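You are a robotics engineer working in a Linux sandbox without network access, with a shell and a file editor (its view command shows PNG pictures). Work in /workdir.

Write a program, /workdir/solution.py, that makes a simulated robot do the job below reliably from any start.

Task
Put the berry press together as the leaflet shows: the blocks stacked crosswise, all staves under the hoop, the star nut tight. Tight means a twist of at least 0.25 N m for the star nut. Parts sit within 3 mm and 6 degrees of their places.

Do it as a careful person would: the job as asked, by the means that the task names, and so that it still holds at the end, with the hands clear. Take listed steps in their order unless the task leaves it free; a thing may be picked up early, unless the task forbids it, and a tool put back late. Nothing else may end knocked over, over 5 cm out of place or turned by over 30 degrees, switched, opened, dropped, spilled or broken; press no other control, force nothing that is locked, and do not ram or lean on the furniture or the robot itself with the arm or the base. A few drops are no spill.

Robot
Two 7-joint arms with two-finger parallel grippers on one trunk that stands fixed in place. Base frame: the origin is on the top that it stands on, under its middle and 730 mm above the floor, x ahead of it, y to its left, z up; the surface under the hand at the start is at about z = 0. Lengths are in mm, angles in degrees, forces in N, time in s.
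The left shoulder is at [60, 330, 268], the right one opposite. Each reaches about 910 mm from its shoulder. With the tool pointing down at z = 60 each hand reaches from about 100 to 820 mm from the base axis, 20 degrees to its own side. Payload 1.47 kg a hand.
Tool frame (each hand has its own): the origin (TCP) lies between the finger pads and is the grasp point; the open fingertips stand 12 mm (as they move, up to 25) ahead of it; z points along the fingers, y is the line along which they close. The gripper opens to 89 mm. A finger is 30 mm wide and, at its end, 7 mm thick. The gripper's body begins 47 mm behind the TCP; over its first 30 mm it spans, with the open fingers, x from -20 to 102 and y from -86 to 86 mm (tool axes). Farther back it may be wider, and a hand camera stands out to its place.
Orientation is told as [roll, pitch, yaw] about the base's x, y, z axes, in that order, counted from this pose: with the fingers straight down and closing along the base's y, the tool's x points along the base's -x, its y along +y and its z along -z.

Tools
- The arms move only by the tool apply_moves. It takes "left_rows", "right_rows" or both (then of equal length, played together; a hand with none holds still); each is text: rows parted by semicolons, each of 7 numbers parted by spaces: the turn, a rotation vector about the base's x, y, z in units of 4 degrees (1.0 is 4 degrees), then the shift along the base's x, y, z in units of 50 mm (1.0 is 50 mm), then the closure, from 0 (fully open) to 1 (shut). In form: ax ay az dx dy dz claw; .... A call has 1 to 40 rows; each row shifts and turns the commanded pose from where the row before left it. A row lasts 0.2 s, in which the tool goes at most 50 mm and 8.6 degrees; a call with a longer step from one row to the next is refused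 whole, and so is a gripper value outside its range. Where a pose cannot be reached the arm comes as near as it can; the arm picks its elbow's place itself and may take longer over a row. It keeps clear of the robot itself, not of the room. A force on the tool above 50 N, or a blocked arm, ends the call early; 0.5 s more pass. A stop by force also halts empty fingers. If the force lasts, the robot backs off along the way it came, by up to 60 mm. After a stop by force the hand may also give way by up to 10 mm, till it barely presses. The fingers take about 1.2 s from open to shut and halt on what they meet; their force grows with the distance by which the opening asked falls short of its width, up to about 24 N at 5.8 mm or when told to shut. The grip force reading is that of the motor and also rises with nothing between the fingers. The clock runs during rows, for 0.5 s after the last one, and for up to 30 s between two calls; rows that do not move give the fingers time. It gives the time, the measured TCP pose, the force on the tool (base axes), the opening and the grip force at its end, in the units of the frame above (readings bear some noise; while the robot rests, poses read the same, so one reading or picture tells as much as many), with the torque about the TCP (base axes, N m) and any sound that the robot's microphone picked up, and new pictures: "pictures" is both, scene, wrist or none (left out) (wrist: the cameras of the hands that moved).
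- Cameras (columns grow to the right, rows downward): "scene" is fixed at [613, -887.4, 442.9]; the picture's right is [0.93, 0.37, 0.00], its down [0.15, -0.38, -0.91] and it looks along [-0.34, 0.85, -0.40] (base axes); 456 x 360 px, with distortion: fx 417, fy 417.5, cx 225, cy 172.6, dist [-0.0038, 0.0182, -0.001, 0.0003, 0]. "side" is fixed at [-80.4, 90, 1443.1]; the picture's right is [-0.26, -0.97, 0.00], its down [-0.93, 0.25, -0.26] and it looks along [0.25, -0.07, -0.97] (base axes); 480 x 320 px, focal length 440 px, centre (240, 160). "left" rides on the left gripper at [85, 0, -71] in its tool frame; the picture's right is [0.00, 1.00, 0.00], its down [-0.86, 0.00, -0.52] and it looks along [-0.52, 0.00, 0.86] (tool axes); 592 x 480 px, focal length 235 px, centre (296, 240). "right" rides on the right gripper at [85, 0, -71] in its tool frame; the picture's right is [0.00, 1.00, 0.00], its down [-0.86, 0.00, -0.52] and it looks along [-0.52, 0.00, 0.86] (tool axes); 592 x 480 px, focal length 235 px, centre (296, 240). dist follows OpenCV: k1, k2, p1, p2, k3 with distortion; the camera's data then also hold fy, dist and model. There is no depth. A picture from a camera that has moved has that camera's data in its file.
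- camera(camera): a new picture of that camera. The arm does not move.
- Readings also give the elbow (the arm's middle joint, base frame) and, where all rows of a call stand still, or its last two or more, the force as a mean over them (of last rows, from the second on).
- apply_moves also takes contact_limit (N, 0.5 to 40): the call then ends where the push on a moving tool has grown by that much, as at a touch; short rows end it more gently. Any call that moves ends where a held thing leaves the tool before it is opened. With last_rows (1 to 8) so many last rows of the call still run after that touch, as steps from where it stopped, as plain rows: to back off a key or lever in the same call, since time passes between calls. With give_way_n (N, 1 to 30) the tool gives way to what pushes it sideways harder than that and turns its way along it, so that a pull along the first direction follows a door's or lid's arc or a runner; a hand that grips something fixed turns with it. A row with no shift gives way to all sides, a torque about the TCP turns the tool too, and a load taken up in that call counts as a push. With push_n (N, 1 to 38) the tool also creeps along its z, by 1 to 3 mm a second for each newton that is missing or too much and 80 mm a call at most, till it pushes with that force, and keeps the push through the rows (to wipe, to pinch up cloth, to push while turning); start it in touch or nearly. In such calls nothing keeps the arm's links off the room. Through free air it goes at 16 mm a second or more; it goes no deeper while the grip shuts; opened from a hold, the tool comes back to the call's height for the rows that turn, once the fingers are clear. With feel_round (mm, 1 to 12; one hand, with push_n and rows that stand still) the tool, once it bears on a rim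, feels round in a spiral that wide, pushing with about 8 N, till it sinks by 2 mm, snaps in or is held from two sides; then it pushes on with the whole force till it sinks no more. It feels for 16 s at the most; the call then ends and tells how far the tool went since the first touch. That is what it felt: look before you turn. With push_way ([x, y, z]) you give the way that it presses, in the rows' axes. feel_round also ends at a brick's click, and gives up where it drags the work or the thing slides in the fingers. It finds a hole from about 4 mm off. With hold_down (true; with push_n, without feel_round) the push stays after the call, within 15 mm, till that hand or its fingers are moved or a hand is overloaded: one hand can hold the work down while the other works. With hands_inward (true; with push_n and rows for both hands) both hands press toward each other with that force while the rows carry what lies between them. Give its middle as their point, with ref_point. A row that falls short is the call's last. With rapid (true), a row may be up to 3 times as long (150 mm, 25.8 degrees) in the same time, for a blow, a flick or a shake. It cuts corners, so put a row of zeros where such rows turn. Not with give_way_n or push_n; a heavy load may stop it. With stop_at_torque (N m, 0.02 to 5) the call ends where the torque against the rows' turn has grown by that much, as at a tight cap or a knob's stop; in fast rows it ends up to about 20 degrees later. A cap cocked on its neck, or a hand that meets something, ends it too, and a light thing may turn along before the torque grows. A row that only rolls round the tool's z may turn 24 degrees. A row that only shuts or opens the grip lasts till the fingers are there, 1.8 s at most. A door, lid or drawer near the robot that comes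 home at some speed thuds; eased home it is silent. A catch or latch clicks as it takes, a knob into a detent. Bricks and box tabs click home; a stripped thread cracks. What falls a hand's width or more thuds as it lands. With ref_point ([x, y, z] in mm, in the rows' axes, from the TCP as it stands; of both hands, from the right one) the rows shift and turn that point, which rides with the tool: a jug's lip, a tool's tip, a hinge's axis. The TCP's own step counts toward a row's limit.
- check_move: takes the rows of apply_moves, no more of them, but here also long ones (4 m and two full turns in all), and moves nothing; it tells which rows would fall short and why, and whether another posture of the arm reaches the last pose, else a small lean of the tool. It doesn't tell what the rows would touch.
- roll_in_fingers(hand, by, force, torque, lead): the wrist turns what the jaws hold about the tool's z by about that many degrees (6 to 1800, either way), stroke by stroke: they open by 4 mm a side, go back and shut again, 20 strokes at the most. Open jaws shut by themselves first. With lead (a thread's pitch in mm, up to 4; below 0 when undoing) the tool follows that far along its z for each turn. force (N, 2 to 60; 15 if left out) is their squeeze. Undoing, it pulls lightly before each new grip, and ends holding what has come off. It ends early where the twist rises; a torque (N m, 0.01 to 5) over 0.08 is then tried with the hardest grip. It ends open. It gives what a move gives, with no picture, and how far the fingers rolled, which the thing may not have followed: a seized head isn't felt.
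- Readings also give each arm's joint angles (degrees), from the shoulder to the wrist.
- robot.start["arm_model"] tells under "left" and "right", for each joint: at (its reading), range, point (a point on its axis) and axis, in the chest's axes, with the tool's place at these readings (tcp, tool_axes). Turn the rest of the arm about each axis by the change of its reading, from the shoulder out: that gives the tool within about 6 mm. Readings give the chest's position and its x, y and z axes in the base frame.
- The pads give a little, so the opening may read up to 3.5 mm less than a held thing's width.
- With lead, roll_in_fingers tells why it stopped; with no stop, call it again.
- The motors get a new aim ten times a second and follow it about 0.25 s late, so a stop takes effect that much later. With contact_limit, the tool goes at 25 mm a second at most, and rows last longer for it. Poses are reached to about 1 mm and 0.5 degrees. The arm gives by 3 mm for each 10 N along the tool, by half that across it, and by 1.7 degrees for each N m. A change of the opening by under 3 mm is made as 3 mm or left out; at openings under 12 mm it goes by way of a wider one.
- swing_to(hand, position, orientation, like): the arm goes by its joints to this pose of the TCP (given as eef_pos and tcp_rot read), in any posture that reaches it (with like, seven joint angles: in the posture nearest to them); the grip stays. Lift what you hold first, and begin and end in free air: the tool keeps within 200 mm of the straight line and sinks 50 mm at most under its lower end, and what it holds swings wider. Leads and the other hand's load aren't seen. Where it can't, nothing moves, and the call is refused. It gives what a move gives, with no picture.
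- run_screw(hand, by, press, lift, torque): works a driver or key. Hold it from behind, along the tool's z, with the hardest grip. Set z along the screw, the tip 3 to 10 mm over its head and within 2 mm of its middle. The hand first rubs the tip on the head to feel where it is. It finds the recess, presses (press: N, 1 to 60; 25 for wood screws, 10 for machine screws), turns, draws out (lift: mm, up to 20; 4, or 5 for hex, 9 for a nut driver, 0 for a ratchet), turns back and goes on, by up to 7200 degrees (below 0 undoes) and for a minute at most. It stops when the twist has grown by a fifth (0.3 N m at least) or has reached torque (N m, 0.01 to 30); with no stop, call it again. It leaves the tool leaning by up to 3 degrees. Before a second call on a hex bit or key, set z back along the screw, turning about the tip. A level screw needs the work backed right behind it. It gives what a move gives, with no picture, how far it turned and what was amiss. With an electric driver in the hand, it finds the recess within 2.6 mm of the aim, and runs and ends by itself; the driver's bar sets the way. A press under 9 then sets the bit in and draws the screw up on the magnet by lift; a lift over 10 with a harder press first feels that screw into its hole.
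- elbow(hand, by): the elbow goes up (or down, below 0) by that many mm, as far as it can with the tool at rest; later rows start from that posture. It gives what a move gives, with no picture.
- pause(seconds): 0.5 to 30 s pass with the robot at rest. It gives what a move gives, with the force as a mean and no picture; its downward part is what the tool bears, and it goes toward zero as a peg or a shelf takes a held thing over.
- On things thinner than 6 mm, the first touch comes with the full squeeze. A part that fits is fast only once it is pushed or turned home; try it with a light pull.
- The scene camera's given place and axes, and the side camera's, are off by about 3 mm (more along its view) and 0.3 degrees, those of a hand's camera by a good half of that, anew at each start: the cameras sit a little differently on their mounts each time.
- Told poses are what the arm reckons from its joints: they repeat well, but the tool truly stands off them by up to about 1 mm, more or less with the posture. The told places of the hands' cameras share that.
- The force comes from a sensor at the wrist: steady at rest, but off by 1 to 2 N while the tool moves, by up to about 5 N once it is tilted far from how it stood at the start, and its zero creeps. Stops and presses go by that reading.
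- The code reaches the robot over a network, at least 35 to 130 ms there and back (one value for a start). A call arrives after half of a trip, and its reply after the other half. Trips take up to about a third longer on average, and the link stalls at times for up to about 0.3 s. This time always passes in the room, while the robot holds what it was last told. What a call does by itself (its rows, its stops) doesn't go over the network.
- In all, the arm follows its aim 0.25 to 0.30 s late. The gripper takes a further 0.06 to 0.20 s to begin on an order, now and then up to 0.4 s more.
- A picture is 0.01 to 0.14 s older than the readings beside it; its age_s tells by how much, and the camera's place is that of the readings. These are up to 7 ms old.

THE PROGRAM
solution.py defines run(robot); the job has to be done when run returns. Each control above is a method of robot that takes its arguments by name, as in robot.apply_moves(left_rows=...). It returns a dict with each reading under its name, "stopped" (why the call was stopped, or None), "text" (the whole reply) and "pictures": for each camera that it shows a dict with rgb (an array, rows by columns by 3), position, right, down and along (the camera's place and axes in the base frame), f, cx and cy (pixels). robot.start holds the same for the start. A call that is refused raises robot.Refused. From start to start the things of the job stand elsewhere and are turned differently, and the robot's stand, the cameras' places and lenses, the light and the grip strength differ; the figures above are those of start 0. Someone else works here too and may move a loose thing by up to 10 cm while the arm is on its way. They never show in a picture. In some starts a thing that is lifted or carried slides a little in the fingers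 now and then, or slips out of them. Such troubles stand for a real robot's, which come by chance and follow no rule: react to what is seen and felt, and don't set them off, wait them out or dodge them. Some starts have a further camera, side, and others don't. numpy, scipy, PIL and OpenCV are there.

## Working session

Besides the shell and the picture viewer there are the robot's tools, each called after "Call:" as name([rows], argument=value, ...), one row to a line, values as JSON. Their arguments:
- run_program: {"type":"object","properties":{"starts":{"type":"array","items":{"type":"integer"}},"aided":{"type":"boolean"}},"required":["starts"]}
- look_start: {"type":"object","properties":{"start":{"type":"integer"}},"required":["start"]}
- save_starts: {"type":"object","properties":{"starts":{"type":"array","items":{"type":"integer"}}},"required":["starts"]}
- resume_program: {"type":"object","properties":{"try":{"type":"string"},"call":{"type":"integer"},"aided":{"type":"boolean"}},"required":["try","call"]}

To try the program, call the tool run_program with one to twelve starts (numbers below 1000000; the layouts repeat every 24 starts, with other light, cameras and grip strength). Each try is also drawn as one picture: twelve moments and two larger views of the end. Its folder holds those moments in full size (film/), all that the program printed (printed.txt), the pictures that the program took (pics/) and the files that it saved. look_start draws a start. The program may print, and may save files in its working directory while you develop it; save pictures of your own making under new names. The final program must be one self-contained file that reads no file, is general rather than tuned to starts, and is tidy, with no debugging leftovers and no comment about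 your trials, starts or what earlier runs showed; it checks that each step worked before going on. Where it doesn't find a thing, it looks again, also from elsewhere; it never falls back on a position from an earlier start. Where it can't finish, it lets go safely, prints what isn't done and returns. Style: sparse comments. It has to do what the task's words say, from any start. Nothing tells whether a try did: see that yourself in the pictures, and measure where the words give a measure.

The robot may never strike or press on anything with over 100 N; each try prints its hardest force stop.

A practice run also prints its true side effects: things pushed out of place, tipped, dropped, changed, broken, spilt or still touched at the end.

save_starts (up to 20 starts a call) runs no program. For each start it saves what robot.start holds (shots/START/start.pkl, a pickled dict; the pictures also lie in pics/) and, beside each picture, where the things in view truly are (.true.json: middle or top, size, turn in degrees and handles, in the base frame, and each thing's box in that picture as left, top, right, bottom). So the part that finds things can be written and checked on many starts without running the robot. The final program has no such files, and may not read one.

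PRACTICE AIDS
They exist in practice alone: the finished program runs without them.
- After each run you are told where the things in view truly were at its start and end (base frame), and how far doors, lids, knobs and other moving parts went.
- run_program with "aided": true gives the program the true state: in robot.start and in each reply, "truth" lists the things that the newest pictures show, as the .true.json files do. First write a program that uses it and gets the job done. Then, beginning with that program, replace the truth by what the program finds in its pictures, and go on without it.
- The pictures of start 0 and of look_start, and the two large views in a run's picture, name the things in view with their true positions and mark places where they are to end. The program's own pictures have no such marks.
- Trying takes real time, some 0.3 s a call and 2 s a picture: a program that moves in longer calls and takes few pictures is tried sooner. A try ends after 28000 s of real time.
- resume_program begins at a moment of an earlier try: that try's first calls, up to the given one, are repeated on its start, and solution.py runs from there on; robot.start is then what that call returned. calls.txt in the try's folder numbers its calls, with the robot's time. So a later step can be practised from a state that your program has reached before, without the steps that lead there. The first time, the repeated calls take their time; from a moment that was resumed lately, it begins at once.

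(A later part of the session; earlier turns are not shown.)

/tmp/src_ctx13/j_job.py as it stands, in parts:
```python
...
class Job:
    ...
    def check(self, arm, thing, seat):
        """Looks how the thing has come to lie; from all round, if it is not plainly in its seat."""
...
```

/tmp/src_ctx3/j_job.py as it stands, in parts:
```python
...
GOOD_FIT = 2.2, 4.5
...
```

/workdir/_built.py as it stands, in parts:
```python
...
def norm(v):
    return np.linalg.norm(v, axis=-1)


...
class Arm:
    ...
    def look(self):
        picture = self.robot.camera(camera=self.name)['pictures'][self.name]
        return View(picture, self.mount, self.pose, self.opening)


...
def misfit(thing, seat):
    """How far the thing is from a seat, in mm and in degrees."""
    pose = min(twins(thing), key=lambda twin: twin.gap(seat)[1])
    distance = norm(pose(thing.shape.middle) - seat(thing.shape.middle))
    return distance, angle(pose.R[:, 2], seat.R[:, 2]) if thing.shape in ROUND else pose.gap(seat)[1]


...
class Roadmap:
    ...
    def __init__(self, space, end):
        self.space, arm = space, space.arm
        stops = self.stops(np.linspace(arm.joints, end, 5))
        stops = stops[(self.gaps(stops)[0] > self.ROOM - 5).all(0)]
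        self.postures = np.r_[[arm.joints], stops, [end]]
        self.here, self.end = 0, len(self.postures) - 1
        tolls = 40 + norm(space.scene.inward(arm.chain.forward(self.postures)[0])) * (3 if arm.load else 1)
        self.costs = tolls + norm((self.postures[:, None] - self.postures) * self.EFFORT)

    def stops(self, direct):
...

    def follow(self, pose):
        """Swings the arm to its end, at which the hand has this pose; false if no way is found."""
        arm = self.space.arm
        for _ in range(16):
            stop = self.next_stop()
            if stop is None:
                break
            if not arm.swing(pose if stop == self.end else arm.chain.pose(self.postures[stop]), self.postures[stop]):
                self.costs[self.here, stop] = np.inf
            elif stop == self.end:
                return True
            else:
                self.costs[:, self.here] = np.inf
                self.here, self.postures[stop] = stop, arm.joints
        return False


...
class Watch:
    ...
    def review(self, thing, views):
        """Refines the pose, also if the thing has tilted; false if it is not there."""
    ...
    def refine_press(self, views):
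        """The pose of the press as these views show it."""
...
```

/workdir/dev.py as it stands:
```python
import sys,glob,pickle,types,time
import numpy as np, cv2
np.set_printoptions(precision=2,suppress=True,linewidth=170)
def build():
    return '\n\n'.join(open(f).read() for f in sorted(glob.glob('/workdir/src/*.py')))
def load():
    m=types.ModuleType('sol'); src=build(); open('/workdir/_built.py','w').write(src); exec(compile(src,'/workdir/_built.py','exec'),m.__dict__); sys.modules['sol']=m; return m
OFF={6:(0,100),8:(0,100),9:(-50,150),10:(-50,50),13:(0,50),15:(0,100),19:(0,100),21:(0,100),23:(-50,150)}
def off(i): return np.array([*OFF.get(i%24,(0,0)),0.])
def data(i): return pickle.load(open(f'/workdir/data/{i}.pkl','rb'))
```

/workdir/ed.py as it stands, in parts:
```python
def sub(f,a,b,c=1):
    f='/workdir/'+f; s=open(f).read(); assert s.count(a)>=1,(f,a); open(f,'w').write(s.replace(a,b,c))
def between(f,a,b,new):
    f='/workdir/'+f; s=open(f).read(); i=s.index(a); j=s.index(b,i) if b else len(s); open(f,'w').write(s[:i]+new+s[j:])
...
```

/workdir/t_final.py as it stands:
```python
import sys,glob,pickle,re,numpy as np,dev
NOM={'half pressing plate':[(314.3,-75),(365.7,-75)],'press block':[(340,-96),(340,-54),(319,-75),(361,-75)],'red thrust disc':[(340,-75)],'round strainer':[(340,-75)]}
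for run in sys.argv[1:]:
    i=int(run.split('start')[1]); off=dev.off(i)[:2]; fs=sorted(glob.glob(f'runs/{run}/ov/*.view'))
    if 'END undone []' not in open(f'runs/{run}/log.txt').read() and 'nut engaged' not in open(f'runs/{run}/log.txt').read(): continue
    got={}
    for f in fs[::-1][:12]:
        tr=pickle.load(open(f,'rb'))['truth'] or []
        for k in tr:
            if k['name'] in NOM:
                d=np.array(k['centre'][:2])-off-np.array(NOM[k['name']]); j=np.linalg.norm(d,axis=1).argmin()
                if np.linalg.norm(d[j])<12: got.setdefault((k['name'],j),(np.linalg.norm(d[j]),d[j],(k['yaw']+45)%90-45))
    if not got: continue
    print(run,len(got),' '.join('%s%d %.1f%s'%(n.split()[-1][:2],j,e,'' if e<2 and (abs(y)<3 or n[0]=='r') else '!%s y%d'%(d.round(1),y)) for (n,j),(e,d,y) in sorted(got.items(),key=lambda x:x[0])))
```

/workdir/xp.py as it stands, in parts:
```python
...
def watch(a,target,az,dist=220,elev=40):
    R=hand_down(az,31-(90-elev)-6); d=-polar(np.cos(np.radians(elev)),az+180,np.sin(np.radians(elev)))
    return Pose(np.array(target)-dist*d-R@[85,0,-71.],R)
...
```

```bash
cd /workdir && cat harness.py && cat t_plan.py && cat brief
```

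```text
import os
os.environ.setdefault('OMP_NUM_THREADS','1')
import sys; sys.path.insert(0,'/workdir')
import dev,pickle,cv2,time,traceback,functools,numpy as np
cv2.setNumThreads(1)
S=dev.load(); globals().update({k:v for k,v in S.__dict__.items() if not k.startswith('__')})
open('built.py','w').write(dev.build())
LOG=open('log.txt','w'); T0=time.time(); ST=dict(n=0,t=0,truth={},pic=0,rt=0,job=None,view=None)
os.makedirs('ov',exist_ok=True)
def log(*a): print('%4d %5.0f %4.0f'%(ST['n'],ST['t'],time.time()-T0),*a,file=LOG,flush=True)
NAME={'round strainer':STRAINER,'half pressing plate':PLATE,'press block':BLOCK,'red thrust disc':DISC,'basket stave':STAVE}
def f1(v): return '('+' '.join('%.1f'%x for x in np.ravel(v))+')'
def desc(t):
    R=t.pose.R; return '%s %s y%.1f t%.1f sc%.2f%s'%(t.shape.name,f1(t.middle),heading(R[:,0]),angle(R[:,2],EZ),t.score,'L' if t.level else '')
def err(t):
    L=[k for k in ST['truth'] if NAME.get(k['name']) is t.shape]
    if not L: return ''
    k=min(L,key=lambda k:norm(np.array(k['centre'])-t.middle)); e=t.middle-k['centre']
    if norm(e)>25: return ''
    return 'ERR%s true y%s t%s'%(f1(e),k['yaw'],k['tilt'])
class Proxy:
    def __init__(s,r): s.r=r; s.start=r.start; s.Refused=r.Refused
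    def __getattr__(s,name):
        f=getattr(s.r,name)
        def call(**k):
            t=time.time(); ST['n']+=1
            try: r=f(**k)
            except s.r.Refused as e:
                log('   REFUSED',name,str(e)[:200]); raise
            ST['rt']+=time.time()-t; ST['t']=r.get('time',ST['t'])
            if name=='camera': ST['truth']=r.get('truth',[])
            hand=k.get('hand') or k.get('camera') or ('left' if 'left_rows' in k else 'right')
            if name=='check_move':
                if 'every row is in reach' not in r['text']: log('   CHECK',r['text'][:300])
            elif name!='camera':
                log('      .',name[:5],hand[0],f1(r[hand+'_eef_pos']),f1(r[hand+'_tcp_rot']),'F',f1(r[hand+'_wrist_force']),'op',r[hand+'_opening'],'j7 %.0f'%r[hand+'_joint angles'][6],(r.get('stopped') or '').replace('the force on the tool changed by as much as was asked','TOUCH').split('; the commanded')[0][:160])
                snd=[v for kk,v in r.items() if 'sound' in kk or 'heard' in kk]
                if snd: log('   SOUND',snd)
            return r
        return call
COL={'stave':(0,255,0),'block':(255,255,0),'base':(0,255,255)}
def overlay(view,tag,things=None):
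    allt=ST['job'].scene.things; s=2
    im=cv2.resize(view.rgb[...,::-1],None,fx=s,fy=s,interpolation=cv2.INTER_CUBIC)
    for t in things or allt:
        if not len(t.shape.points): continue
        m=Match(t,[view],allt)
        for u,v in view.project(t.pose(t.shape.points[m.index])):
            cv2.circle(im,(int(((u+.5)*s-.5)*16),int(((v+.5)*s-.5)*16)),16,COL.get(t.shape.name,(255,0,255)),-1,cv2.LINE_AA,4)
    cv2.imwrite('ov/%04d_%s.jpg'%(view.n,tag),im,[1,88])
def dump(tag):
    J=ST['job']
    d=dict(things=[(t.shape.name,t.pose.t,t.pose.R,t.score,t.level,t.moves,[(i,j) for i,st in enumerate(STAGES) for j,q in enumerate(st.seats) if q is t.seat]) for t in J.scene.things],
        arms=[dict(error=a.mount.error.copy(),white=a.mount.white,claw=a.claw,aim=(a.aim.t,a.aim.R),load=J.scene.things.index(a.load) if a.load in J.scene.things else None,hold=a.hold and (a.hold.t,a.hold.R),width=a.width) for a in J.arms],start={k:v for k,v in J.robot.start.items() if k!='pictures'})
    pickle.dump(d,open('ov/%04d_%s.state'%(ST['n'],tag),'wb'))
def wrap(cls,name,before=None,after=None):
    raw=cls.__dict__[name]; static=isinstance(raw,staticmethod); f=raw.__func__ if static else raw
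    def g(*a,**k):
        c=before(*a,**k) if before else None
        try: r=f(*a,**k)
        except Trouble as e:
            if after: after(c,e,*a,**k)
            raise
        if after: after(c,r,*a,**k)
        return r
    setattr(cls,name,staticmethod(g) if static else g)
def a_look(c,v,arm):
    v.n=ST['n']; ST['view']=v
    pickle.dump(dict(jpg=cv2.imencode('.png',v.rgb)[1],told=(v.told.t,v.told.R),f=v.f,centre=v.centre,tool=(v.tool.t,v.tool.R),opening=arm.opening,hand=arm.name,error=arm.mount.error.copy(),white=arm.mount.white,truth=ST['truth'],hold=arm.load and (arm.load.shape.name,arm.hold.t,arm.hold.R,arm.taken.hand.R),things=[(t.shape.name,t.pose.t,t.pose.R,t.level,bool(t.seat)) for t in ST['job'].scene.things]),open('ov/%04d.view'%v.n,'wb'))
wrap(Arm,'look',after=a_look)
def a_survey(c,r,w,*a,**k):
    log('SURVEY',r or '',[f1(a.mount.error*[1,1,1,10,10,10]) for a in w.arms],'missing',[(s.name,w.scene.missing(s)) for s in (RACK,BOARD,*PARTS) if w.scene.missing(s)])
    for t in w.scene.things[1:]:
        if t not in c: log('    ',desc(t),err(t))
wrap(Watch,'survey',lambda w:[],a_survey)
wrap(Watch,'find_missing',lambda w,*a,**k:(log('FIND',a[1:],ROUNDS.index(a[0][0])),list(w.scene.things))[1],a_survey)
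def a_gone(c,r,w,things,views,*a):
    if r: log('  GONE',[desc(t) for t in r]); overlay(views[-1],'gone')
wrap(Watch,'gone',after=a_gone)
def a_refine(c,r,w,t,views):
    log('   refine',desc(t),'moved',f1(t.pose.t-c.t),'%.1f'%c.gap(t.pose)[1],err(t),r or ''); overlay(views[-1],'refine',[t])
wrap(Watch,'refine',lambda w,t,v:t.pose,a_refine)
wrap(Watch,'review',lambda w,t,v:t.pose,a_refine)
wrap(Watch,'audit',lambda w,v:log('AUDIT',len(v)),lambda c,r,w,v:[log('    ',desc(t),'seat' if t.seat else 'LOOSE',err(t),r or '') for t in w.scene.parts if norm((t.middle-w.scene.press.pose.t)[:2])<110 and not t.seat])
def a_press(c,r,w,views): log('   press moved',f1(w.scene.press.pose.t-c.t),'%.2f'%c.gap(w.scene.press.pose)[1],r if isinstance(r,Exception) else f1(np.r_[r.t,rotvec(r.R)]))
wrap(Watch,'refine_press',lambda w,v:w.scene.press.pose,a_press)
def a_load(c,r,w,arm,view):
    d=arm.hold@c.inv(); t=arm.load
    log('   load',desc(t),'in hand',f1(arm.hold(t.shape.middle)-c(t.shape.middle)),f1(rotvec(d.R)),err(t)); overlay(view,'load',[t,w.scene.press])
wrap(Watch,'follow_load',lambda w,arm,v:arm.hold,a_load)
def a_plan(c,m,j,st):
    if isinstance(m,Exception): return log('PLAN failed',st.name,m)
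    if isinstance(m,Drag): return log('PLAN drag %.1fs'%(time.time()-c),desc(m.thing),m.arm.name,f1(m.goal.t),'gap %.1f'%m.pick.gap)
    if isinstance(m,Shove): return log('PLAN shove ASIDE %.1fs'%(time.time()-c),desc(m.thing),m.arm.name,f1(m.by),'gap %.1f'%m.pick.gap)
    log('PLAN',st.name,'%.1fs'%(time.time()-c),desc(m.thing),m.arm.name,'final' if isinstance(m.put.pose,Goal) else 'ASIDE','to',f1(m.put.pose.t),'gap %.1f %.1f'%(m.pick.gap,m.put.gap),'cost %.1f %.1f %.1f'%(m.pick.cost,m.pick.grasp.cost,m.put.cost),'w',m.pick.grasp.width,'op',m.pick.opening,m.put.opening,'tilt %d %d'%(angle(m.pick.hand.R[:,2],-EZ),angle(m.put.hand.R[:,2],-EZ)))
wrap(Job,'plan',lambda j,st:(dump('plan'),time.time())[1],a_plan)
def a_lower(c,r,j,arm,target,stage): log('  LOWER',r or '','calls',ST['n']-c[0],'height %.1f'%(arm.load.pose.t[2]-target.t[2]),'side',f1((arm.aim.t-c[1])[:2]))
wrap(Job,'lower',lambda j,arm,*a:(ST['n'],arm.aim.t),a_lower)
def a_check(c,r,j,arm,t,seat):
    log('  CHECK',desc(t),'seated' if t.seat else 'NOT SEATED' if seat else 'aside',f1(misfit(t,j.scene.press.pose@seat)) if seat else '',err(t),r or '')
wrap(Job,'check',after=a_check)
class Abort(Exception): pass
def b_step(j,st):
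    n=sum(bool(t.seat) for t in j.scene.parts); ST['best']=max(ST.get('best',0),n); ST.setdefault('cnt',collections.Counter())[n]+=1
    if n<ST['best']-ST.get('back',2) or ST['cnt'][n]>ST.get('limit',9) or n>=ST.get('upto',99): raise Abort('%d seated, best %d'%(n,ST['best']))
wrap(Job,'step',b_step,lambda c,r,*a:r and log('TROUBLE',r))
wrap(Job,'recover',after=lambda c,r,*a:r and log('TROUBLE in recover',r))
wrap(Planner,'put_down',lambda p,arm,goals:log('  REPLAN put',len(goals)))
def b_roll(*a,**k):
    if ST.get('noroll'): raise Abort('nut engaged')
wrap(Arm,'roll',b_roll)
wrap(Job,'feel_top',after=lambda c,r,*a:log('  NUT TOP',r))
AIM=open('aim.txt','w')
wrap(Arm,'move',after=lambda c,r,a,*p,**k:print(ST['n'],a.name,int(r is True),int('contact_limit' in k),int(bool(a.load)),*np.round(np.r_[a.aim.t,a.pose.t-a.aim.t,rotvec(a.pose.R@a.aim.R.T)],2),file=AIM,flush=True))
wrap(Job,'trim',lambda j,arm,t:(ST['n'],arm.load.pose.t-t.t),lambda c,r,j,arm,t:log('  TRIM',ST['n']-c[0],f1(c[1]),f1(arm.load.pose.t-t.t)))
init=Job.__init__
def init2(s,r): init(s,r); ST['job']=s
Job.__init__=init2
SH={s.name:s for s in (STAND,PRESS,UNDERLAY,RACK,BOARD,HOOP,STRAINER,DISC,PLATE,NUT,BLOCK,STAVE)}
def restore(J,d):
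    J.scene.things[:]=[]
    for n,t,R,sc,lv,mv,seat in d['things']:
        k=Thing(SH[n],Pose(t,Rotation.from_matrix(R).as_matrix()),sc); k.level,k.moves=lv,mv; k.seat=STAGES[seat[0][0]].seats[seat[0][1]] if seat else None; J.scene.things.append(k)
    J.scene.shift_press(J.scene.press.pose)
    for k in J.scene.things:
        if k.seat and 'snap' in ST: k.pose=J.scene.press.pose@k.seat
    for a,e in zip(J.arms,d['arms']):
        a.mount.error,a.mount.white,a.claw,a.aim,a.width=e['error'],e['white'],e['claw'],Pose(*e['aim']),e['width']
        a.aim=a.pose if max(a.aim.gap(a.pose))>3 else a.aim
        if e['load'] is not None: a.load,a.hold=J.scene.things[e['load']],Pose(*e['hold'])
def main(robot,state=None):
    robot=Proxy(robot)
    if state:
        d=pickle.load(open(state,'rb')); robot.start={**d['start'],**robot.start}; ST['n']=int(os.path.basename(state)[:4])
        Watch.survey=lambda w:restore(ST['job'],d)
    try: S.run(robot)
    except Abort as e:
        log('ABORT',e); print('ABORT',e)
    except Exception:
        log('CRASH',traceback.format_exc()); print('CRASH')
    log('END','undone',[s.name for s in ST['job'].scene.undone()],'robot time %.0f'%ST['rt'])
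def inject(plan,seed=0):
    """plan: {seated count: share of the descent}: the load is let go over the press"""
    import re
    rng=np.random.default_rng(seed+int(re.search(r'start(\d+)',os.getcwd()).group(1)))
    plan=dict(plan(rng)); log('INJECT plan',plan); old=Job.line_up
    def line_up(j,arm,way,stage):
        n=sum(bool(t.seat) for t in j.scene.parts)
        if stage is not ASIDE and n in plan:
            share=plan.pop(n); thing=arm.load
            hover=way.hand.shifted(EZ*(stage.hover-stage.drop))
            arm.move(arm.aim.toward(hover,share),contact_limit=8)
            log('INJECT drop',thing.shape.name,'share %.2f'%share,f1(thing.middle))
            arm.grip(min(89,arm.opening+4)); arm.move(rest=3); arm.grip(0)
            if arm.empty:
                j.doubts.append([thing,j.scene.press]); raise Trouble('injected drop')
        return old(j,arm,way,stage)
    Job.line_up=line_up
def inject_pick(plan,seed=0):
    """plan: {seated count: tilt}: the load is let go right after it has been lifted"""
    import re
    rng=np.random.default_rng(seed+int(re.search(r'start(\d+)',os.getcwd()).group(1)))
    plan=dict(plan(rng)); log('INJECT pick plan',plan); old=Job.put
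    def put(j,arm,way):
        n=sum(bool(t.seat) for t in j.scene.parts)
        if n in plan and isinstance(way.pose,Goal):
            tilt=plan.pop(n); thing=arm.load
            for sgn in (1,-1):
                p=arm.aim.turned(turn(arm.aim.R[:,1],sgn*tilt),arm.aim.t).shifted(20*EZ)
                if arm.reaches(p): arm.move(p); break
            log('INJECT drop',thing.shape.name,'tilt %.0f'%tilt,f1(thing.middle))
            arm.grip(min(89,arm.opening+10)); arm.move(rest=3); arm.grip(0)
            raise Trouble('injected drop')
        return old(j,arm,way)
    Job.put=put
def inject_way(plan,seed=0):
    """plan: {seated count: number of drops}: the load is let go somewhere between its pick and the press"""
    import re
    rng=np.random.default_rng(seed+int(re.search(r'start(\d+)',os.getcwd()).group(1)))
    plan=dict(plan(rng)); log('INJECT way plan',plan); old=Job.put; first={}
    S.PATIENCE=S.MOST_SEARCHES=999
    def put(j,arm,way):
        n=sum(bool(t.seat) for t in j.scene.parts)
        if plan.get(n) and isinstance(way.pose,Goal):
            thing=arm.load; src=first.setdefault(n,thing.middle)
            with arm.trying(way.hand): j.pilot.fly(arm,way.top,way.joints)
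            for k in range(9):
                by=((src-thing.middle)*rng.uniform(0,1)**1.3+rng.normal(0,12,3))*(1,1,0)
                if arm.reaches(arm.aim.shifted(by)): arm.go(arm.aim.shifted(by)); break
            plan[n]-=1; ST['cnt'][n]=0
            d=(thing.middle-j.scene.press.pose.t)
            log('INJECT drop',thing.shape.name,f1(thing.middle),'r %.0f'%norm(d[:2]))
            arm.grip(min(89,arm.opening+5)); arm.move(rest=3); arm.grip(0)
            if arm.empty:
                j.doubts.append([thing]); raise Trouble('injected drop')
        return old(j,arm,way)
    Job.put=put
from vt import *
import sys,types
class FakeRobot:
    def __init__(s,i): s.start=pickle.load(open(f'shots/{i}/start.pkl','rb'))
def setup(i):
    L,E=pickle.load(open(f'/workdir/data/scene{i}.pkl','rb')); K=[]
    for n,t,R,s,lv in L:
        K.append(Thing(SH[n],Pose(t,R),s)); K[-1].level=lv
    J=Job(FakeRobot(i)); J.scene.things=K
    return J
CNT=collections.Counter()
def fswing(a,pose,joints):
    CNT['swing']+=1; a.pose=a.aim=pose; a.joints=joints; return True
def fgo(a,*path,**k):
    for p in path:
        a.joints=a.chain.solve([p],a.joints)[0][0]; a.pose=a.aim=p
GO=[]
def fgo2(a,*path,**k):
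    if 'contact_limit' in k: GO.append('[in %d at %d]'%(norm(path[-1].t-a.aim.t),a.aim(a.carried)[:,2].min()))
    fgo(a,*path,**k)
Arm.swing=fswing; Arm.go=fgo2; Arm.reaches=lambda a,*p:bool(a.chain.solve(p,a.joints,0)[1].all())
_f=Roadmap.follow
def fol(r,pose):
    n=CNT['swing']; ok=_f(r,pose); k=CNT['swing']-n
    CNT['blocked']+=np.isinf(r.costs).sum()-(k-1)*len(r.costs)*(k>1)
    if k>2: GO.append('[%d legs]'%k)
    return ok
Roadmap.follow=fol
def fly(J,m):
    a=m.arm; s=''
    try:
        a.opening=m.pick.opening; J.pilot.fly(a,m.pick.top,m.pick.joints)
    except Trouble as e: s+='[NOWAY pick %s]'%e; fswing(a,m.pick.top,m.pick.joints)
    a.load,a.hold,a.opening=m.thing,m.pick.grasp.pose.inv(),m.pick.grasp.width
    m.thing.pose=m.pick.pose; fgo(a,m.pick.hand); pl=norm(J.scene.inward(m.thing.middle)); J.pilot.lift(a)
    if not any('[in' in g for g in GO) and pl>20: GO.append('[edge %d up]'%pl)
    w=wound_back(a,m.put) if m.thing.shape is NUT and isinstance(m.put.pose,Goal) else m.put
    try: J.pilot.fly(a,w.top,w.joints)
    except Trouble as e: s+='[NOWAY put %s]'%e; fswing(a,w.top,w.joints)
    a.load=None; a.opening=m.put.opening
    s+=''.join(GO); GO.clear()
    return s
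def go(i,verbose,stop=None):
    J=setup(i); sc=J.scene; CNT.clear()
    for a in J.arms: fswing(a,a.home,a.home_joints)
    t00=time.time(); txt=''; n=0; tf=0
    while sc.undone():
        st=sc.undone()[0]; t0=time.time()
        try: m=J.plan(st)
        except Trouble as e:
            things=e.things; G=sc.goals(st)
            if stop: return J
            txt+=' FAIL(%s %s)'%(st.shape.name,[t.middle.round() for t in things]); things[0].seat=G[0].seat; things[0].pose=G[0].shifted(-EZ*st.drop); continue
        if isinstance(m,Shove):
            txt+=' SHOVE(%s %s gap %.1f cost %.0f tilt %d)'%(m.arm.name,m.by.round(),m.pick.gap,m.pick.cost,angle(m.pick.hand.R[:,2],-EZ)); m.thing.pose=m.thing.pose.shifted(m.by-4*unit(m.by)); m.thing.moves+=1; continue
        th=m.thing; final=isinstance(m.put.pose,Goal); n+=1
        if verbose: print('%.1fs'%(time.time()-t0),desc(th),m.arm.name,'final' if final else 'aside %s'%m.put.pose.t.round(),'gap %.1f %.1f'%(m.pick.gap,m.put.gap),'cost %.1f %.1f %.1f'%(m.pick.cost,m.pick.grasp.cost,m.put.cost),'w',m.pick.grasp.width,'op',m.pick.opening,m.put.opening,'tilt %d %d'%(angle(m.pick.hand.R[:,2],-EZ),angle(m.put.hand.R[:,2],-EZ)))
        t1=time.time()
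        txt+=' %s%s%d%s'%(th.shape.name[:2] if th.shape is not NUT else 'N',m.arm.name[0].upper(),m.cost,'' if final else '*')+('!' if m.pick.gap<3 else '')+fly(J,m); tf+=time.time()-t1
        th.moves+=1
        if final: th.pose=m.put.pose.shifted(-EZ*st.drop); th.seat=m.put.pose.seat
        else: th.pose=m.put.pose; th.seat=None
    print(i,'%.0fs (fly %.0f) moves %d swings %d blocked %d'%(time.time()-t00,tf,n,CNT['swing'],CNT['blocked']),txt,flush=True)
if __name__=='__main__':
    for i in sys.argv[1:]: go(int(i),len(sys.argv)==2)
#!/bin/bash
# brief run... : troubles and odd things
for r in "$@"; do echo "== $r"; awk '
/TROUBLE|REFUSED|FIND|GONE|AUDIT|ABORT|CRASH|END|REPLAN|SOUND|NOT SEATED|PLAN failed|NUT TOP|LOOSE|SURVEY/ {print substr($0,1,190); next}
/LOWER/ { for(i=1;i<=NF;i++) if($i=="calls" && $(i+1)>3) print substr($0,1,150); next}
/ PLAN / { if ($0 ~ /ASIDE/ && $0 !~ /PLAN staves/) print substr($0,1,190); else { match($0,/ [0-9.]+s /); if (substr($0,RSTART+1,RLENGTH-3)+0>15) print substr($0,1,190)} }
/ CHECK .* seated \(/ { match($0,/seated \([0-9.]+ [0-9.]+/); split(substr($0,RSTART+8,RLENGTH-8),a," "); if (a[1]>2.0||a[2]>3) print substr($0,1,160)}
' runs/$r/log.txt; done
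```

```bash
cd /workdir && python t_final.py $(ls runs | grep -E '^05[4-6]_') 2>&1 | cut -c1-220 | tail -50; grep -n "plate" runs/056_start139/log.txt | cut -c1-200 | head -40
```

```text
056_start128 8 pl0 0.7 pl1 0.3 bl0 1.4 bl1 1.0 bl2 1.0 bl3 0.0 di0 0.0 st0 1.0
056_start136 8 pl0 0.7 pl1 1.0 bl0 0.0 bl1 1.0 bl2 1.0 bl3 0.0 di0 1.0 st0 1.0
056_start137 8 pl0 0.3 pl1 1.3 bl0 0.0 bl1 0.0 bl2 1.0 bl3 1.0 di0 0.0 st0 0.0
056_start139 8 pl0 1.0 pl1 4.2![1.3 4. ] y3 bl0 0.0 bl1 0.0 bl2 0.0 bl3 1.0 di0 0.0 st0 1.0
056_start142 8 pl0 0.7![0.7 0. ] y-3 pl1 1.3![1.3 0. ] y-3 bl0 1.0 bl1 2.0![0. 2.] y0 bl2 1.0 bl3 1.0 di0 1.0 st0 1.0
056_start143 8 pl0 0.3 pl1 1.2 bl0 0.0 bl1 1.0 bl2 0.0 bl3 1.0 di0 1.0 st0 0.0
056_start146 8 pl0 0.3 pl1 1.2 bl0 1.0 bl1 0.0 bl2 1.0 bl3 0.0 di0 0.0 st0 0.0
056_start148 8 pl0 1.2 pl1 1.0 bl0 2.0![0. 2.] y0 bl1 0.0 bl2 1.4 bl3 1.0 di0 1.0 st0 0.0
056_start201 8 pl0 0.7 pl1 1.0 bl0 2.0![0. 2.] y0 bl1 1.0 bl2 0.0 bl3 0.0 di0 0.0 st0 0.0
056_start202 8 pl0 0.7 pl1 1.3 bl0 1.0 bl1 1.0 bl2 0.0 bl3 0.0 di0 0.0 st0 1.0
58: 108   127  291      half plate (263.7 376.6 15.8) y80.5 t0.0 sc0.74L ERR(-0.3 -0.4 -0.2) true y81.0 t0
59: 108   127  291      half plate (376.6 460.2 11.8) y-179.1 t10.5 sc0.68 ERR(-0.4 -0.8 -1.2) true y-179.0 t12
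99: 129   205  363 PLAN half plates 0.2s half plate (376.6 460.2 11.8) y-179.1 t10.5 sc0.68 left final to (340.1 25.2 49.9) gap 4.9 3.0 cost 13.4 0.0 8.2 w 48.3 op 70.3 60.3 tilt 10 0
104: 137   219  373    refine half plate (376.7 460.4 12.0) y-179.1 t10.8 sc0.61 moved (0.0 0.1 0.1) 0.3 ERR(-0.3 -0.6 -1.0) true y-179.0 t12 
109: 143   232  388    load half plate (365.8 25.3 175.2) y-89.8 t0.3 sc0.40 in hand (-0.4 0.2 0.0) (0.0 0.1 -0.0) ERR(-0.2 -1.7 -0.8) true y-86.0 t1
112: 145   237  396    load half plate (365.6 25.9 69.7) y-89.7 t0.4 sc0.32 in hand (-0.3 0.1 -0.1) (0.0 0.1 -0.0) ERR(0.6 -1.1 -1.3) true y-86.0 t1
119: 150   246  409    refine half plate (365.0 26.4 48.0) y-86.1 t0.0 sc0.45L moved (-1.1 -0.4 -0.0) 3.6 ERR(0.0 -0.6 -0.0) true y-86.0 t0 True
121: 150   246  409   CHECK half plate (365.0 26.4 48.0) y-86.1 t0.0 sc0.45L seated (1.3 3.7) ERR(0.0 -0.6 -0.0) true y-86.0 t0 
122: 150   246  409 PLAN half plates 0.2s half plate (263.7 376.6 15.8) y80.5 t0.0 sc0.74L left ASIDE to (275.1 288.9 7.7) gap 23.1 30.0 cost 8.7 1.0 2.8 w 50 op 72 62 tilt 20 20
127: 158   256  418    refine half plate (263.1 377.4 15.7) y80.4 t0.0 sc0.62L moved (-0.6 0.7 -0.1) 0.1 ERR(-0.9 0.4 -0.3) true y81.0 t0 
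134: 167   269  435    load half plate (274.7 314.9 176.5) y-0.4 t0.2 sc0.50L in hand (-0.6 -0.4 0.5) (-0.0 0.2 0.3) ERR(-1.3 -0.1 -0.5) true y0.0 t0
136: 169   276  444    load half plate (274.9 315.3 27.0) y-0.1 t0.2 sc0.46L in hand (0.2 -0.2 0.1) (0.0 -0.0 -0.0) ERR(-1.1 0.3 -1.0) true y0.0 t0
141: 173   282  453    refine half plate (276.2 314.7 15.7) y-0.1 t0.0 sc0.50L moved (0.7 -0.6 -0.0) 0.1 ERR(0.2 0.7 -0.3) true y0.0 t0 True
142: 173   282  453   CHECK half plate (276.2 314.7 15.7) y-0.1 t0.0 sc0.50L aside  ERR(0.2 0.7 -0.3) true y0.0 t0 
143: 173   282  453 PLAN half plates 0.0s half plate (276.2 314.7 15.7) y-0.1 t0.0 sc0.50L right final to (340.2 25.4 49.9) gap 30.0 3.0 cost 3.1 0.0 8.3 w 48.3 op 70.3 60.3 tilt 0 0
150: 183   297  463    refine half plate (277.0 313.4 15.7) y0.0 t0.0 sc0.74L moved (0.9 -1.4 -0.1) 0.1 ERR(1.0 -0.6 -0.3) true y0.0 t0 
155: 189   308  477    load half plate (314.5 24.9 176.5) y90.2 t0.3 sc0.59L in hand (-0.3 -0.2 0.0) (-0.0 0.0 0.1) ERR(0.5 -0.1 -0.5) true y91.0 t0
158: 191   313  483    load half plate (314.6 23.6 70.8) y90.4 t0.2 sc0.58L in hand (-0.4 0.1 0.1) (-0.0 0.1 -0.2) ERR(0.6 -0.4 -0.2) true y91.0 t0
169: 200   327  514    refine half plate (314.8 23.6 47.5) y89.4 t0.2 sc0.61L moved (-0.2 0.4 -0.0) 0.5 ERR(0.8 -0.4 -0.5) true y91.0 t0 True
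171: 200   327  514   CHECK half plate (314.8 23.6 47.5) y89.4 t0.2 sc0.61L seated (0.5 0.6) ERR(0.8 -0.4 -0.5) true y91.0 t0 
```

```bash
cd /workdir && cat > /tmp/e1.py <<'EOF'
from ed import *
between(J, "    def check(self, arm, thing, seat):", "        thing.pose, thing.level = released, True\n        if seat:", '''    def check(self, arm, thing, seat):
        """Looks how the thing has come to lie; from all round, unless it is plainly in its seat and touches no mate."""
        views, released = [arm.look()], thing.pose
        mates = [other for other in self.scene.all(PLATE) if seat and other.seat and thing.shape is PLATE]
        for mate in mates:
            mate.seat = None
        if not mates and self.watch.review(thing, views) and thing.level:
            if not seat or np.less(misfit(thing, self.watch.refine_press(views) @ seat), GOOD_FIT).all():
                thing.seat = seat
                return
''')
EOF
cat ed.py; cp -r src /tmp/src_ctx14; python /tmp/e1.py; grep -n -A18 "def check" src/j_job.py
```

```text
def sub(f,a,b,c=1):
    f='/workdir/'+f; s=open(f).read(); assert s.count(a)>=1,(f,a); open(f,'w').write(s.replace(a,b,c))
def between(f,a,b,new):
    f='/workdir/'+f; s=open(f).read(); i=s.index(a); j=s.index(b,i) if b else len(s); open(f,'w').write(s[:i]+new+s[j:])
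A,B,C,D,E,F,G,H,I,J=['src/'+n+'.py' for n in 'a_base b_arm c_shapes d_vision e_search f_plan g_scene h_pilot i_watch j_job'.split()]
248:    def check(self, arm, thing, seat):
249-        """Looks how the thing has come to lie; from all round, unless it is plainly in its seat and touches no mate."""
250-        views, released = [arm.look()], thing.pose
251-        mates = [other for other in self.scene.all(PLATE) if seat and other.seat and thing.shape is PLATE]
252-        for mate in mates:
253-            mate.seat = None
254-        if not mates and self.watch.review(thing, views) and thing.level:
255-            if not seat or np.less(misfit(thing, self.watch.refine_press(views) @ seat), GOOD_FIT).all():
256-                thing.seat = seat
257-                return
258-        thing.pose, thing.level = released, True
259-        if seat:
260-            self.watch.audit(self.watch.press_views(arm))
261-        if not seat or not self.watch.complete():
262-            raise Lost([thing])
263-
264-    @staticmethod
265-    def start_thread(arm):
266-        """Turns the nut under a light push, and pulls to feel that it has caught."""
```

```bash
cd /workdir && for r in 056_start143 056_start202; do grep -c REFUSED runs/$r/log.txt; done; grep -c REFUSED runs/056_*/log.txt; grep -n "REFUSED" runs/056_start143/log.txt | cut -c1-260 | head -60
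```

```text
41
11
runs/056_start128/log.txt:3
runs/056_start136/log.txt:0
runs/056_start137/log.txt:0
runs/056_start139/log.txt:0
runs/056_start141/log.txt:0
runs/056_start142/log.txt:5
runs/056_start143/log.txt:41
runs/056_start146/log.txt:1
runs/056_start148/log.txt:0
runs/056_start198/log.txt:3
runs/056_start201/log.txt:12
runs/056_start202/log.txt:11
272: 293   478  709    REFUSED swing_to it found no way there; nothing moved
274: 295   481  711    REFUSED swing_to it found no way there; nothing moved
276: 297   483  713    REFUSED swing_to it found no way there; nothing moved
278: 299   484  713    REFUSED swing_to it found no way there; nothing moved
280: 301   486  714    REFUSED swing_to it found no way there; nothing moved
282: 303   487  715    REFUSED swing_to it found no way there; nothing moved
284: 305   488  716    REFUSED swing_to it found no way there; nothing moved
286: 307   490  718    REFUSED swing_to it found no way there; nothing moved
297: 318   516  745    REFUSED swing_to it found no way there; nothing moved
298: 319   516  746    REFUSED swing_to it found no way there; nothing moved
299: 320   516  746    REFUSED swing_to it found no way there; nothing moved
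301: 322   523  756    REFUSED swing_to it found no way there; nothing moved
302: 323   523  757    REFUSED swing_to it found no way there; nothing moved
303: 324   523  757    REFUSED swing_to it found no way there; nothing moved
304: 325   523  758    REFUSED swing_to it found no way there; nothing moved
305: 326   523  758    REFUSED swing_to it found no way there; nothing moved
306: 327   523  759    REFUSED swing_to it found no way there; nothing moved
307: 328   523  760    REFUSED swing_to it found no way there; nothing moved
308: 329   523  762    REFUSED swing_to it found no way there; nothing moved
310: 331   528  766    REFUSED swing_to it found no way there; nothing moved
312: 333   531  772    REFUSED swing_to it found no way there; nothing moved
317: 336   536  782    REFUSED swing_to it found no way there; nothing moved
318: 337   536  782    REFUSED swing_to it found no way there; nothing moved
319: 338   536  783    REFUSED swing_to it found no way there; nothing moved
320: 339   536  783    REFUSED swing_to it found no way there; nothing moved
321: 340   536  784    REFUSED swing_to it found no way there; nothing moved
322: 341   536  784    REFUSED swing_to it found no way there; nothing moved
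323: 342   536  785    REFUSED swing_to it found no way there; nothing moved
324: 343   536  785    REFUSED swing_to it found no way there; nothing moved
325: 344   536  786    REFUSED swing_to it found no way there; nothing moved
327: 346   539  788    REFUSED swing_to it found no way there; nothing moved
328: 347   539  788    REFUSED swing_to it found no way there; nothing moved
329: 348   539  789    REFUSED swing_to it found no way there; nothing moved
330: 349   539  790    REFUSED swing_to it found no way there; nothing moved
331: 350   539  790    REFUSED swing_to it found no way there; nothing moved
335: 352   540  793    REFUSED swing_to it found no way there; nothing moved
336: 353   540  793    REFUSED swing_to it found no way there; nothing moved
337: 354   540  794    REFUSED swing_to it found no way there; nothing moved
338: 355   540  794    REFUSED swing_to it found no way there; nothing moved
339: 356   540  795    REFUSED swing_to it found no way there; nothing moved
340: 357   540  795    REFUSED swing_to it found no way there; nothing moved
```

```bash
cd /workdir && sed -n 262,360p runs/056_start143/log.txt | cut -c1-200 | uniq -f3 -c | cut -c1-200; grep -n -B2 -A2 "REFUSED" runs/056_start201/log.txt | cut -c1-170 | head -70
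```

```text
      1  285   468  694   TRIM 0 (0.4 -0.2 0.2) (0.4 -0.2 0.2)
      1  286   469  697       . apply l (277.1 74.6 107.5) (-0.2 -29.8 -180.0) F (0.5 0.7 0.2) op 86.1 j7 27 
      1  287   471  698       . apply l (276.9 74.7 157.0) (-0.2 -29.8 -179.9) F (1.0 0.6 0.5) op 86.1 j7 29 
      1  288   471  699    refine block (270.0 74.4 95.4) y-90.2 t0.1 sc0.48L moved (0.7 -0.1 -0.0) 0.2 ERR(1.0 -0.6 0.4) true y-90.0 t0 True
      1  288   471  699    press moved (0.1 0.2 0.0) 0.04 (289.8 75.0 8.5 0.1 0.2 -0.1)
      1  288   471  699   CHECK block (270.0 74.4 95.4) y-90.2 t0.1 sc0.48L seated (1.6 0.2) ERR(1.0 -0.6 0.4) true y-90.0 t0 
      1  288   471  702 PLAN upper blocks 2.8s block (18.8 -243.7 12.9) y-22.3 t180.0 sc0.70L right ASIDE to (214.4 265.4 20.9) gap 3.3 11.9 cost 46.4 1.5 18.2 w 74 op 83 81 tilt 60 60
      1  290   474  706       . apply l (276.5 74.6 197.0) (-0.2 -29.8 -179.9) F (0.7 0.5 0.5) op 86.1 j7 31 
      1  291   476  707       . swing l (269.4 470.5 350.2) (0.2 -0.2 -79.9) F (1.3 -0.3 0.8) op 86.1 j7 66 
      1  292   478  708       . apply r (270.0 -469.8 350.3) (-0.1 -0.1 79.8) F (0.2 -0.3 -0.1) op 82.7 j7 66 
      1  293   478  709    REFUSED swing_to it found no way there; nothing moved
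      1  294   481  711       . swing r (222.7 -232.1 241.8) (-27.4 -13.2 -101.8) F (-0.1 -0.8 -0.8) op 82.7 j7 -52 
      1  295   481  711    REFUSED swing_to it found no way there; nothing moved
      1  296   483  712       . swing r (117.9 -193.9 210.0) (-40.6 22.1 -26.7) F (0.4 -1.6 -1.2) op 82.7 j7 -112 
      1  297   483  713    REFUSED swing_to it found no way there; nothing moved
      1  298   484  713       . swing r (117.9 -193.7 259.9) (-40.4 22.0 -26.8) F (0.1 -1.6 -1.6) op 82.7 j7 -110 
      1  299   484  713    REFUSED swing_to it found no way there; nothing moved
      1  300   486  714       . swing r (117.7 -193.5 320.0) (-40.3 22.0 -26.8) F (0.2 -1.6 -1.3) op 82.7 j7 -108 
      1  301   486  714    REFUSED swing_to it found no way there; nothing moved
      1  302   487  715       . swing r (188.4 -194.0 260.1) (-40.8 22.2 -27.1) F (0.2 -1.7 -1.3) op 82.7 j7 -117 
      1  303   487  715    REFUSED swing_to it found no way there; nothing moved
      1  304   488  716       . swing r (117.3 -103.4 259.5) (-40.5 21.9 -26.4) F (0.3 -1.9 -1.3) op 82.7 j7 -104 
      1  305   488  716    REFUSED swing_to it found no way there; nothing moved
      1  306   490  718       . swing r (24.7 -228.2 373.3) (0.3 60.0 68.0) F (1.2 -1.9 -1.6) op 82.7 j7 -170 
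      1  307   490  718    REFUSED swing_to it found no way there; nothing moved
      1  308   493  719       . swing r (117.8 -193.1 389.9) (-40.7 21.7 -27.0) F (0.3 -1.5 -1.4) op 82.7 j7 -106 
      1  308   493  719 TROUBLE no clear way for the right arm
      1  308   493  723 PLAN upper blocks 4.4s block (18.8 -243.7 12.9) y157.7 t0.0 sc0.70L right ASIDE to (294.3 325.5 20.9) gap 29.7 27.8 cost 11.4 8.6 4.9 w 22 op 44 34 tilt 44 45
      1  309   497  726       . apply r (117.5 -193.2 389.8) (-40.7 21.7 -26.8) F (0.2 -1.5 -1.5) op 44.1 j7 -106 
      1  310   503  730       . swing r (-20.7 -227.2 199.9) (-0.1 44.8 157.5) F (1.5 0.3 0.1) op 44.1 j7 167 
      1  313   509  735       . apply r (-21.0 -227.7 82.6) (0.0 45.0 157.6) F (1.3 0.3 0.0) op 44.1 j7 172 
      1  314   509  735    refine block (18.5 -244.8 12.9) y157.1 t0.0 sc0.68L moved (-0.3 -1.1 -0.0) 0.6 ERR(-0.5 -0.8 -0.1) true y158.0 t0 
      1  315   512  738       . apply r (-21.3 -228.1 32.4) (0.0 45.0 157.2) F (1.3 0.1 -0.1) op 44.1 j7 175 
      1  316   514  739       . apply r (-21.2 -228.1 32.4) (0.0 45.0 157.2) F (1.2 0.3 0.1) op 22.1 j7 175 
      1  317   516  743       . apply r (-20.9 -228.2 201.4) (0.0 44.8 157.2) F (1.1 0.9 -0.7) op 22.5 j7 168 
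      3  318   516  745    REFUSED swing_to it found no way there; nothing moved
      1  321   523  756       . swing r (-90.3 -228.0 331.3) (0.1 44.7 157.1) F (1.5 0.0 -0.2) op 22.5 j7 169 
      8  322   523  756    REFUSED swing_to it found no way there; nothing moved
      1  330   528  766       . swing r (-20.3 -137.7 250.9) (-0.2 44.6 157.0) F (1.5 0.1 0.0) op 22.5 j7 157 
      1  331   528  766    REFUSED swing_to it found no way there; nothing moved
      1  332   531  771       . swing r (-91.1 -228.8 252.0) (-0.3 44.7 157.1) F (1.6 -0.1 -0.3) op 22.5 j7 170 
      1  333   531  772    REFUSED swing_to it found no way there; nothing moved
      1  333   531  772 TROUBLE no clear way for the right arm
      1  334   532  773       . apply r (-90.8 -228.4 251.9) (-0.2 44.7 157.1) F (1.7 0.1 -0.3) op 22.5 j7 170 
      1  334   532  773   REPLAN put 2
      1  335   536  781       . swing r (-90.8 -228.5 362.7) (-0.2 44.6 157.1) F (1.1 0.2 -0.2) op 22.5 j7 165 
      9  336   536  782    REFUSED swing_to it found no way there; nothing moved
      1  345   539  787       . swing r (-91.3 -228.3 433.2) (-0.2 44.6 157.0) F (1.6 0.4 -0.4) op 22.5 j7 163 
      5  346   539  788    REFUSED swing_to it found no way there; nothing moved
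      1  350   539  790 TROUBLE no clear way for the right arm
      1  351   540  791       . apply r (-91.4 -228.2 432.8) (-0.2 44.7 157.1) F (1.5 0.3 -0.4) op 22.5 j7 163 
      1  351   540  791   REPLAN put 2
      6  352   540  793    REFUSED swing_to it found no way there; nothing moved
      1  358   546  800       . swing r (330.4 -250.0 320.4) (0.1 0.0 173.8) F (0.2 -0.2 -0.1) op 22.5 j7 23 
      1  359   550  806       . swing r (257.4 265.8 200.9) (0.3 45.1 0.2) F (-1.1 -0.8 -1.3) op 22.5 j7 -117 
      1  361   550  807    load block (214.4 265.5 169.7) y0.3 t0.6 sc0.39L in hand (-8.4 -0.4 8.3) (0.0 -0.0 -0.6) ERR(-1.6 0.5 -6.3) true y2.0 t10
      1  362   557  815       . apply r (257.5 266.0 64.5) (-0.7 44.9 -1.0) F (-1.0 -1.1 -1.2) op 22.5 j7 -126 
      1  363   557  815    load block (214.5 265.4 33.2) y0.2 t0.2 sc0.43L in hand (0.1 -0.3 0.1) (0.0 -0.0 -0.4) ERR(-1.5 0.4 -5.8) true y1.0 t10
      1  364   558  816       . apply r (257.3 265.8 64.2) (-0.7 44.9 -1.0) F (-1.1 -1.0 -1.3) op 22.5 j7 -126 
      1  365   561  822       . apply r (257.3 266.1 52.1) (-0.7 44.9 -1.0) F (-1.0 -1.0 -1.2) op 22.1 j7 -127 stopped in row 12 (right hand): TOUCH
      1  365   561  822   LOWER  calls 1 height -0.1 side (0.0 0.0)
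      1  366   562  825       . apply r (257.4 266.1 52.1) (-0.8 44.8 -1.0) F (-1.0 -1.0 -0.9) op 34.9 j7 -127 
      1  367   564  826       . apply r (257.8 267.0 102.7) (-0.7 44.8 -1.0) F (-1.0 -0.9 -0.9) op 34.9 j7 -124 
      1  368   564  827    refine block (217.8 265.7 20.9) y1.2 t0.0 sc0.67L moved (3.5 0.2 0.0) 1.2 ERR(-0.2 -0.3 -0.1) true y1.0 t0 True
      1  368   564  827   CHECK block (217.8 265.7 20.9) y1.2 t0.0 sc0.67L aside  ERR(-0.2 -0.3 -0.1) true y1.0 t0 
      1  368   564  828 PLAN upper blocks 1.3s block (217.8 265.7 20.9) y1.2 t0.0 sc0.67L left final to (310.8 75.0 97.1) gap 24.8 5.1 cost 12.1 0.0 5.3 w 74 op 89.0 86 tilt 29 30
      1  370   567  830       . apply r (257.1 266.9 195.9) (-0.9 44.8 -1.1) F (-1.3 -1.4 -1.7) op 34.9 j7 -116 
      1  371   570  832       . swing r (498.0 -145.8 360.7) (-19.4 -3.2 -139.0) F (-0.7 0.0 -0.1) op 34.9 j7 -25 
      1  372   572  834       . swing r (270.1 -470.2 349.9) (0.0 -0.1 80.0) F (0.7 -0.8 0.0) op 34.9 j7 66 
      1  373   574  835       . apply l (270.2 470.0 350.1) (0.0 -0.1 -79.9) F (0.7 -0.3 0.8) op 88.8 j7 66 
      1  374   576  837       . swing l (218.3 259.1 197.0) (-0.1 30.2 -89.0) F (1.3 0.6 0.5) op 88.8 j7 143 
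      1  377   582  841       . apply l (217.9 259.0 83.5) (-0.3 30.2 -89.0) F (1.1 0.9 0.2) op 88.8 j7 151 
      1  378   582  842    refine block (217.3 265.3 20.9) y1.3 t0.0 sc0.74L moved (-0.6 -0.4 0.0) 0.1 ERR(-0.7 -0.7 -0.1) true y1.0 t0 
242- 264   452  659       . apply l (76.4 196.1 29.5) (4.7 49.9 -138.5) F (-0.1 0.5 0.0) op 22.0 j7 176 
243- 265   455  663       . apply l (74.6 198.1 197.7) (4.4 50.2 -138.8) F (-0.3 0.5 -0.4) op 22.0 j7 169 
244: 266   455  665    REFUSED swing_to it found no way there; nothing moved
245: 267   455  665    REFUSED swing_to it found no way there; nothing moved
246: 268   455  666    REFUSED swing_to it found no way there; nothing moved
247: 269   455  667    REFUSED swing_to it found no way there; nothing moved
248- 270   459  670       . swing l (104.1 215.4 303.1) (-47.4 3.1 170.7) F (-0.4 0.5 -0.7) op 22.0 j7 82 
249: 271   459  671    REFUSED swing_to it found no way there; nothing moved
250: 272   459  672    REFUSED swing_to it found no way there; nothing moved
251: 273   459  672    REFUSED swing_to it found no way there; nothing moved
252- 274   462  675       . swing l (133.8 224.0 241.0) (-3.0 -45.1 125.9) F (-0.5 0.6 -0.4) op 22.0 j7 3 
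253- 275   466  680       . swing l (238.4 278.5 196.1) (0.1 45.0 30.0) F (-0.4 0.0 -0.3) op 22.0 j7 -161 
--
300- 320   548  775       . apply r (-8.4 -210.9 195.5) (0.0 45.1 155.5) F (0.6 -0.1 -1.2) op 74.4 j7 167 
301- 321   550  780       . swing r (-8.1 -210.9 305.2) (0.0 45.0 155.4) F (0.6 -0.2 -1.0) op 74.4 j7 160 
302: 322   550  781    REFUSED swing_to it found no way there; nothing moved
303: 323   550  781    REFUSED swing_to it found no way there; nothing moved
304: 324   550  782    REFUSED swing_to it found no way there; nothing moved
305: 325   550  783    REFUSED swing_to it found no way there; nothing moved
306- 326   554  787       . swing r (330.2 -249.6 319.3) (0.1 0.0 29.8) F (0.3 -0.1 -1.1) op 74.4 j7 166 
307- 327   562  797       . swing r (224.6 265.3 196.6) (0.1 44.9 0.0) F (0.6 0.0 -1.0) op 74.0 j7 -119 
--
558- 552   960 1300       . apply l (508.8 -175.7 68.0) (-0.4 -5.9 1.9) F (-0.4 0.3 0.4) op 30.8 j7 -124 
559- 553   964 1304       . apply l (509.2 -174.8 237.4) (-0.4 -5.9 1.9) F (-0.1 0.2 -0.5) op 30.8 j7 -126 
560: 554   964 1304    REFUSED swing_to it found no way there; nothing moved
561- 555   967 1308       . swing l (388.9 264.0 246.6) (32.8 -30.0 -167.6) F (0.1 0.2 -0.4) op 30.8 j7 1 
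562- 556   969 1310       . swing l (315.2 280.3 242.7) (0.5 -60.0 -90.6) F (-0.2 -0.3 -0.6) op 30.8 j7 43 
```

```bash
cd /workdir && cat > /tmp/e2.py <<'EOF'
from ed import *
sub(H,"""        self.costs = tolls + norm((self.postures[:, None] - self.postures) * self.EFFORT)
""","""        self.efforts = norm((self.postures[:, None] - self.postures) * self.EFFORT)
        self.costs = tolls + self.efforts
""")
sub(H,"""                self.costs[self.here, stop] = np.inf
            elif""","""                self.rule_out(stop)
            elif""")
sub(H,"""    def follow(self, pose):""","""    def rule_out(self, stop):
        \"\"\"Bars a leg that the robot has refused, and makes those like it dear.\"\"\"
        self.costs += 400 * np.outer(*np.exp(-self.efforts[[self.here, stop]] / 50))
        self.costs[self.here, stop] = np.inf

    def follow(self, pose):""")
sub('t_plan.py',"Arm.reaches=lambda a,*p:","Arm.reaches=lambda a,*p,**k:")
EOF
python /tmp/e2.py; ls runs/056_start143/ov/*.state | head -12; ls runs/056_start143; sed -n 286,292p runs/056_start143/calls.txt | cut -c1-150; ls runs/056_start139/ov/*.state | head -5
```

```text
runs/056_start143/ov/0110_plan.state
runs/056_start143/ov/0131_plan.state
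runs/056_start143/ov/0153_plan.state
runs/056_start143/ov/0178_plan.state
runs/056_start143/ov/0200_plan.state
runs/056_start143/ov/0221_plan.state
runs/056_start143/ov/0244_plan.state
runs/056_start143/ov/0267_plan.state
runs/056_start143/ov/0288_plan.state
runs/056_start143/ov/0308_plan.state
runs/056_start143/ov/0368_plan.state
runs/056_start143/ov/0391_plan.state
aim.txt
built.py
calls.txt
film
film.png
log.txt
ov
pics
printed.txt
solution.py
286 468.8 s apply_moves
287 470.6 s apply_moves
288 470.7 s camera
289 473.3 s check_move
290 474.3 s apply_moves
291 476.5 s swing_to
292 477.9 s apply_moves
runs/056_start139/ov/0108_plan.state
runs/056_start139/ov/0129_plan.state
runs/056_start139/ov/0150_plan.state
runs/056_start139/ov/0173_plan.state
runs/056_start139/ov/0200_plan.state
```

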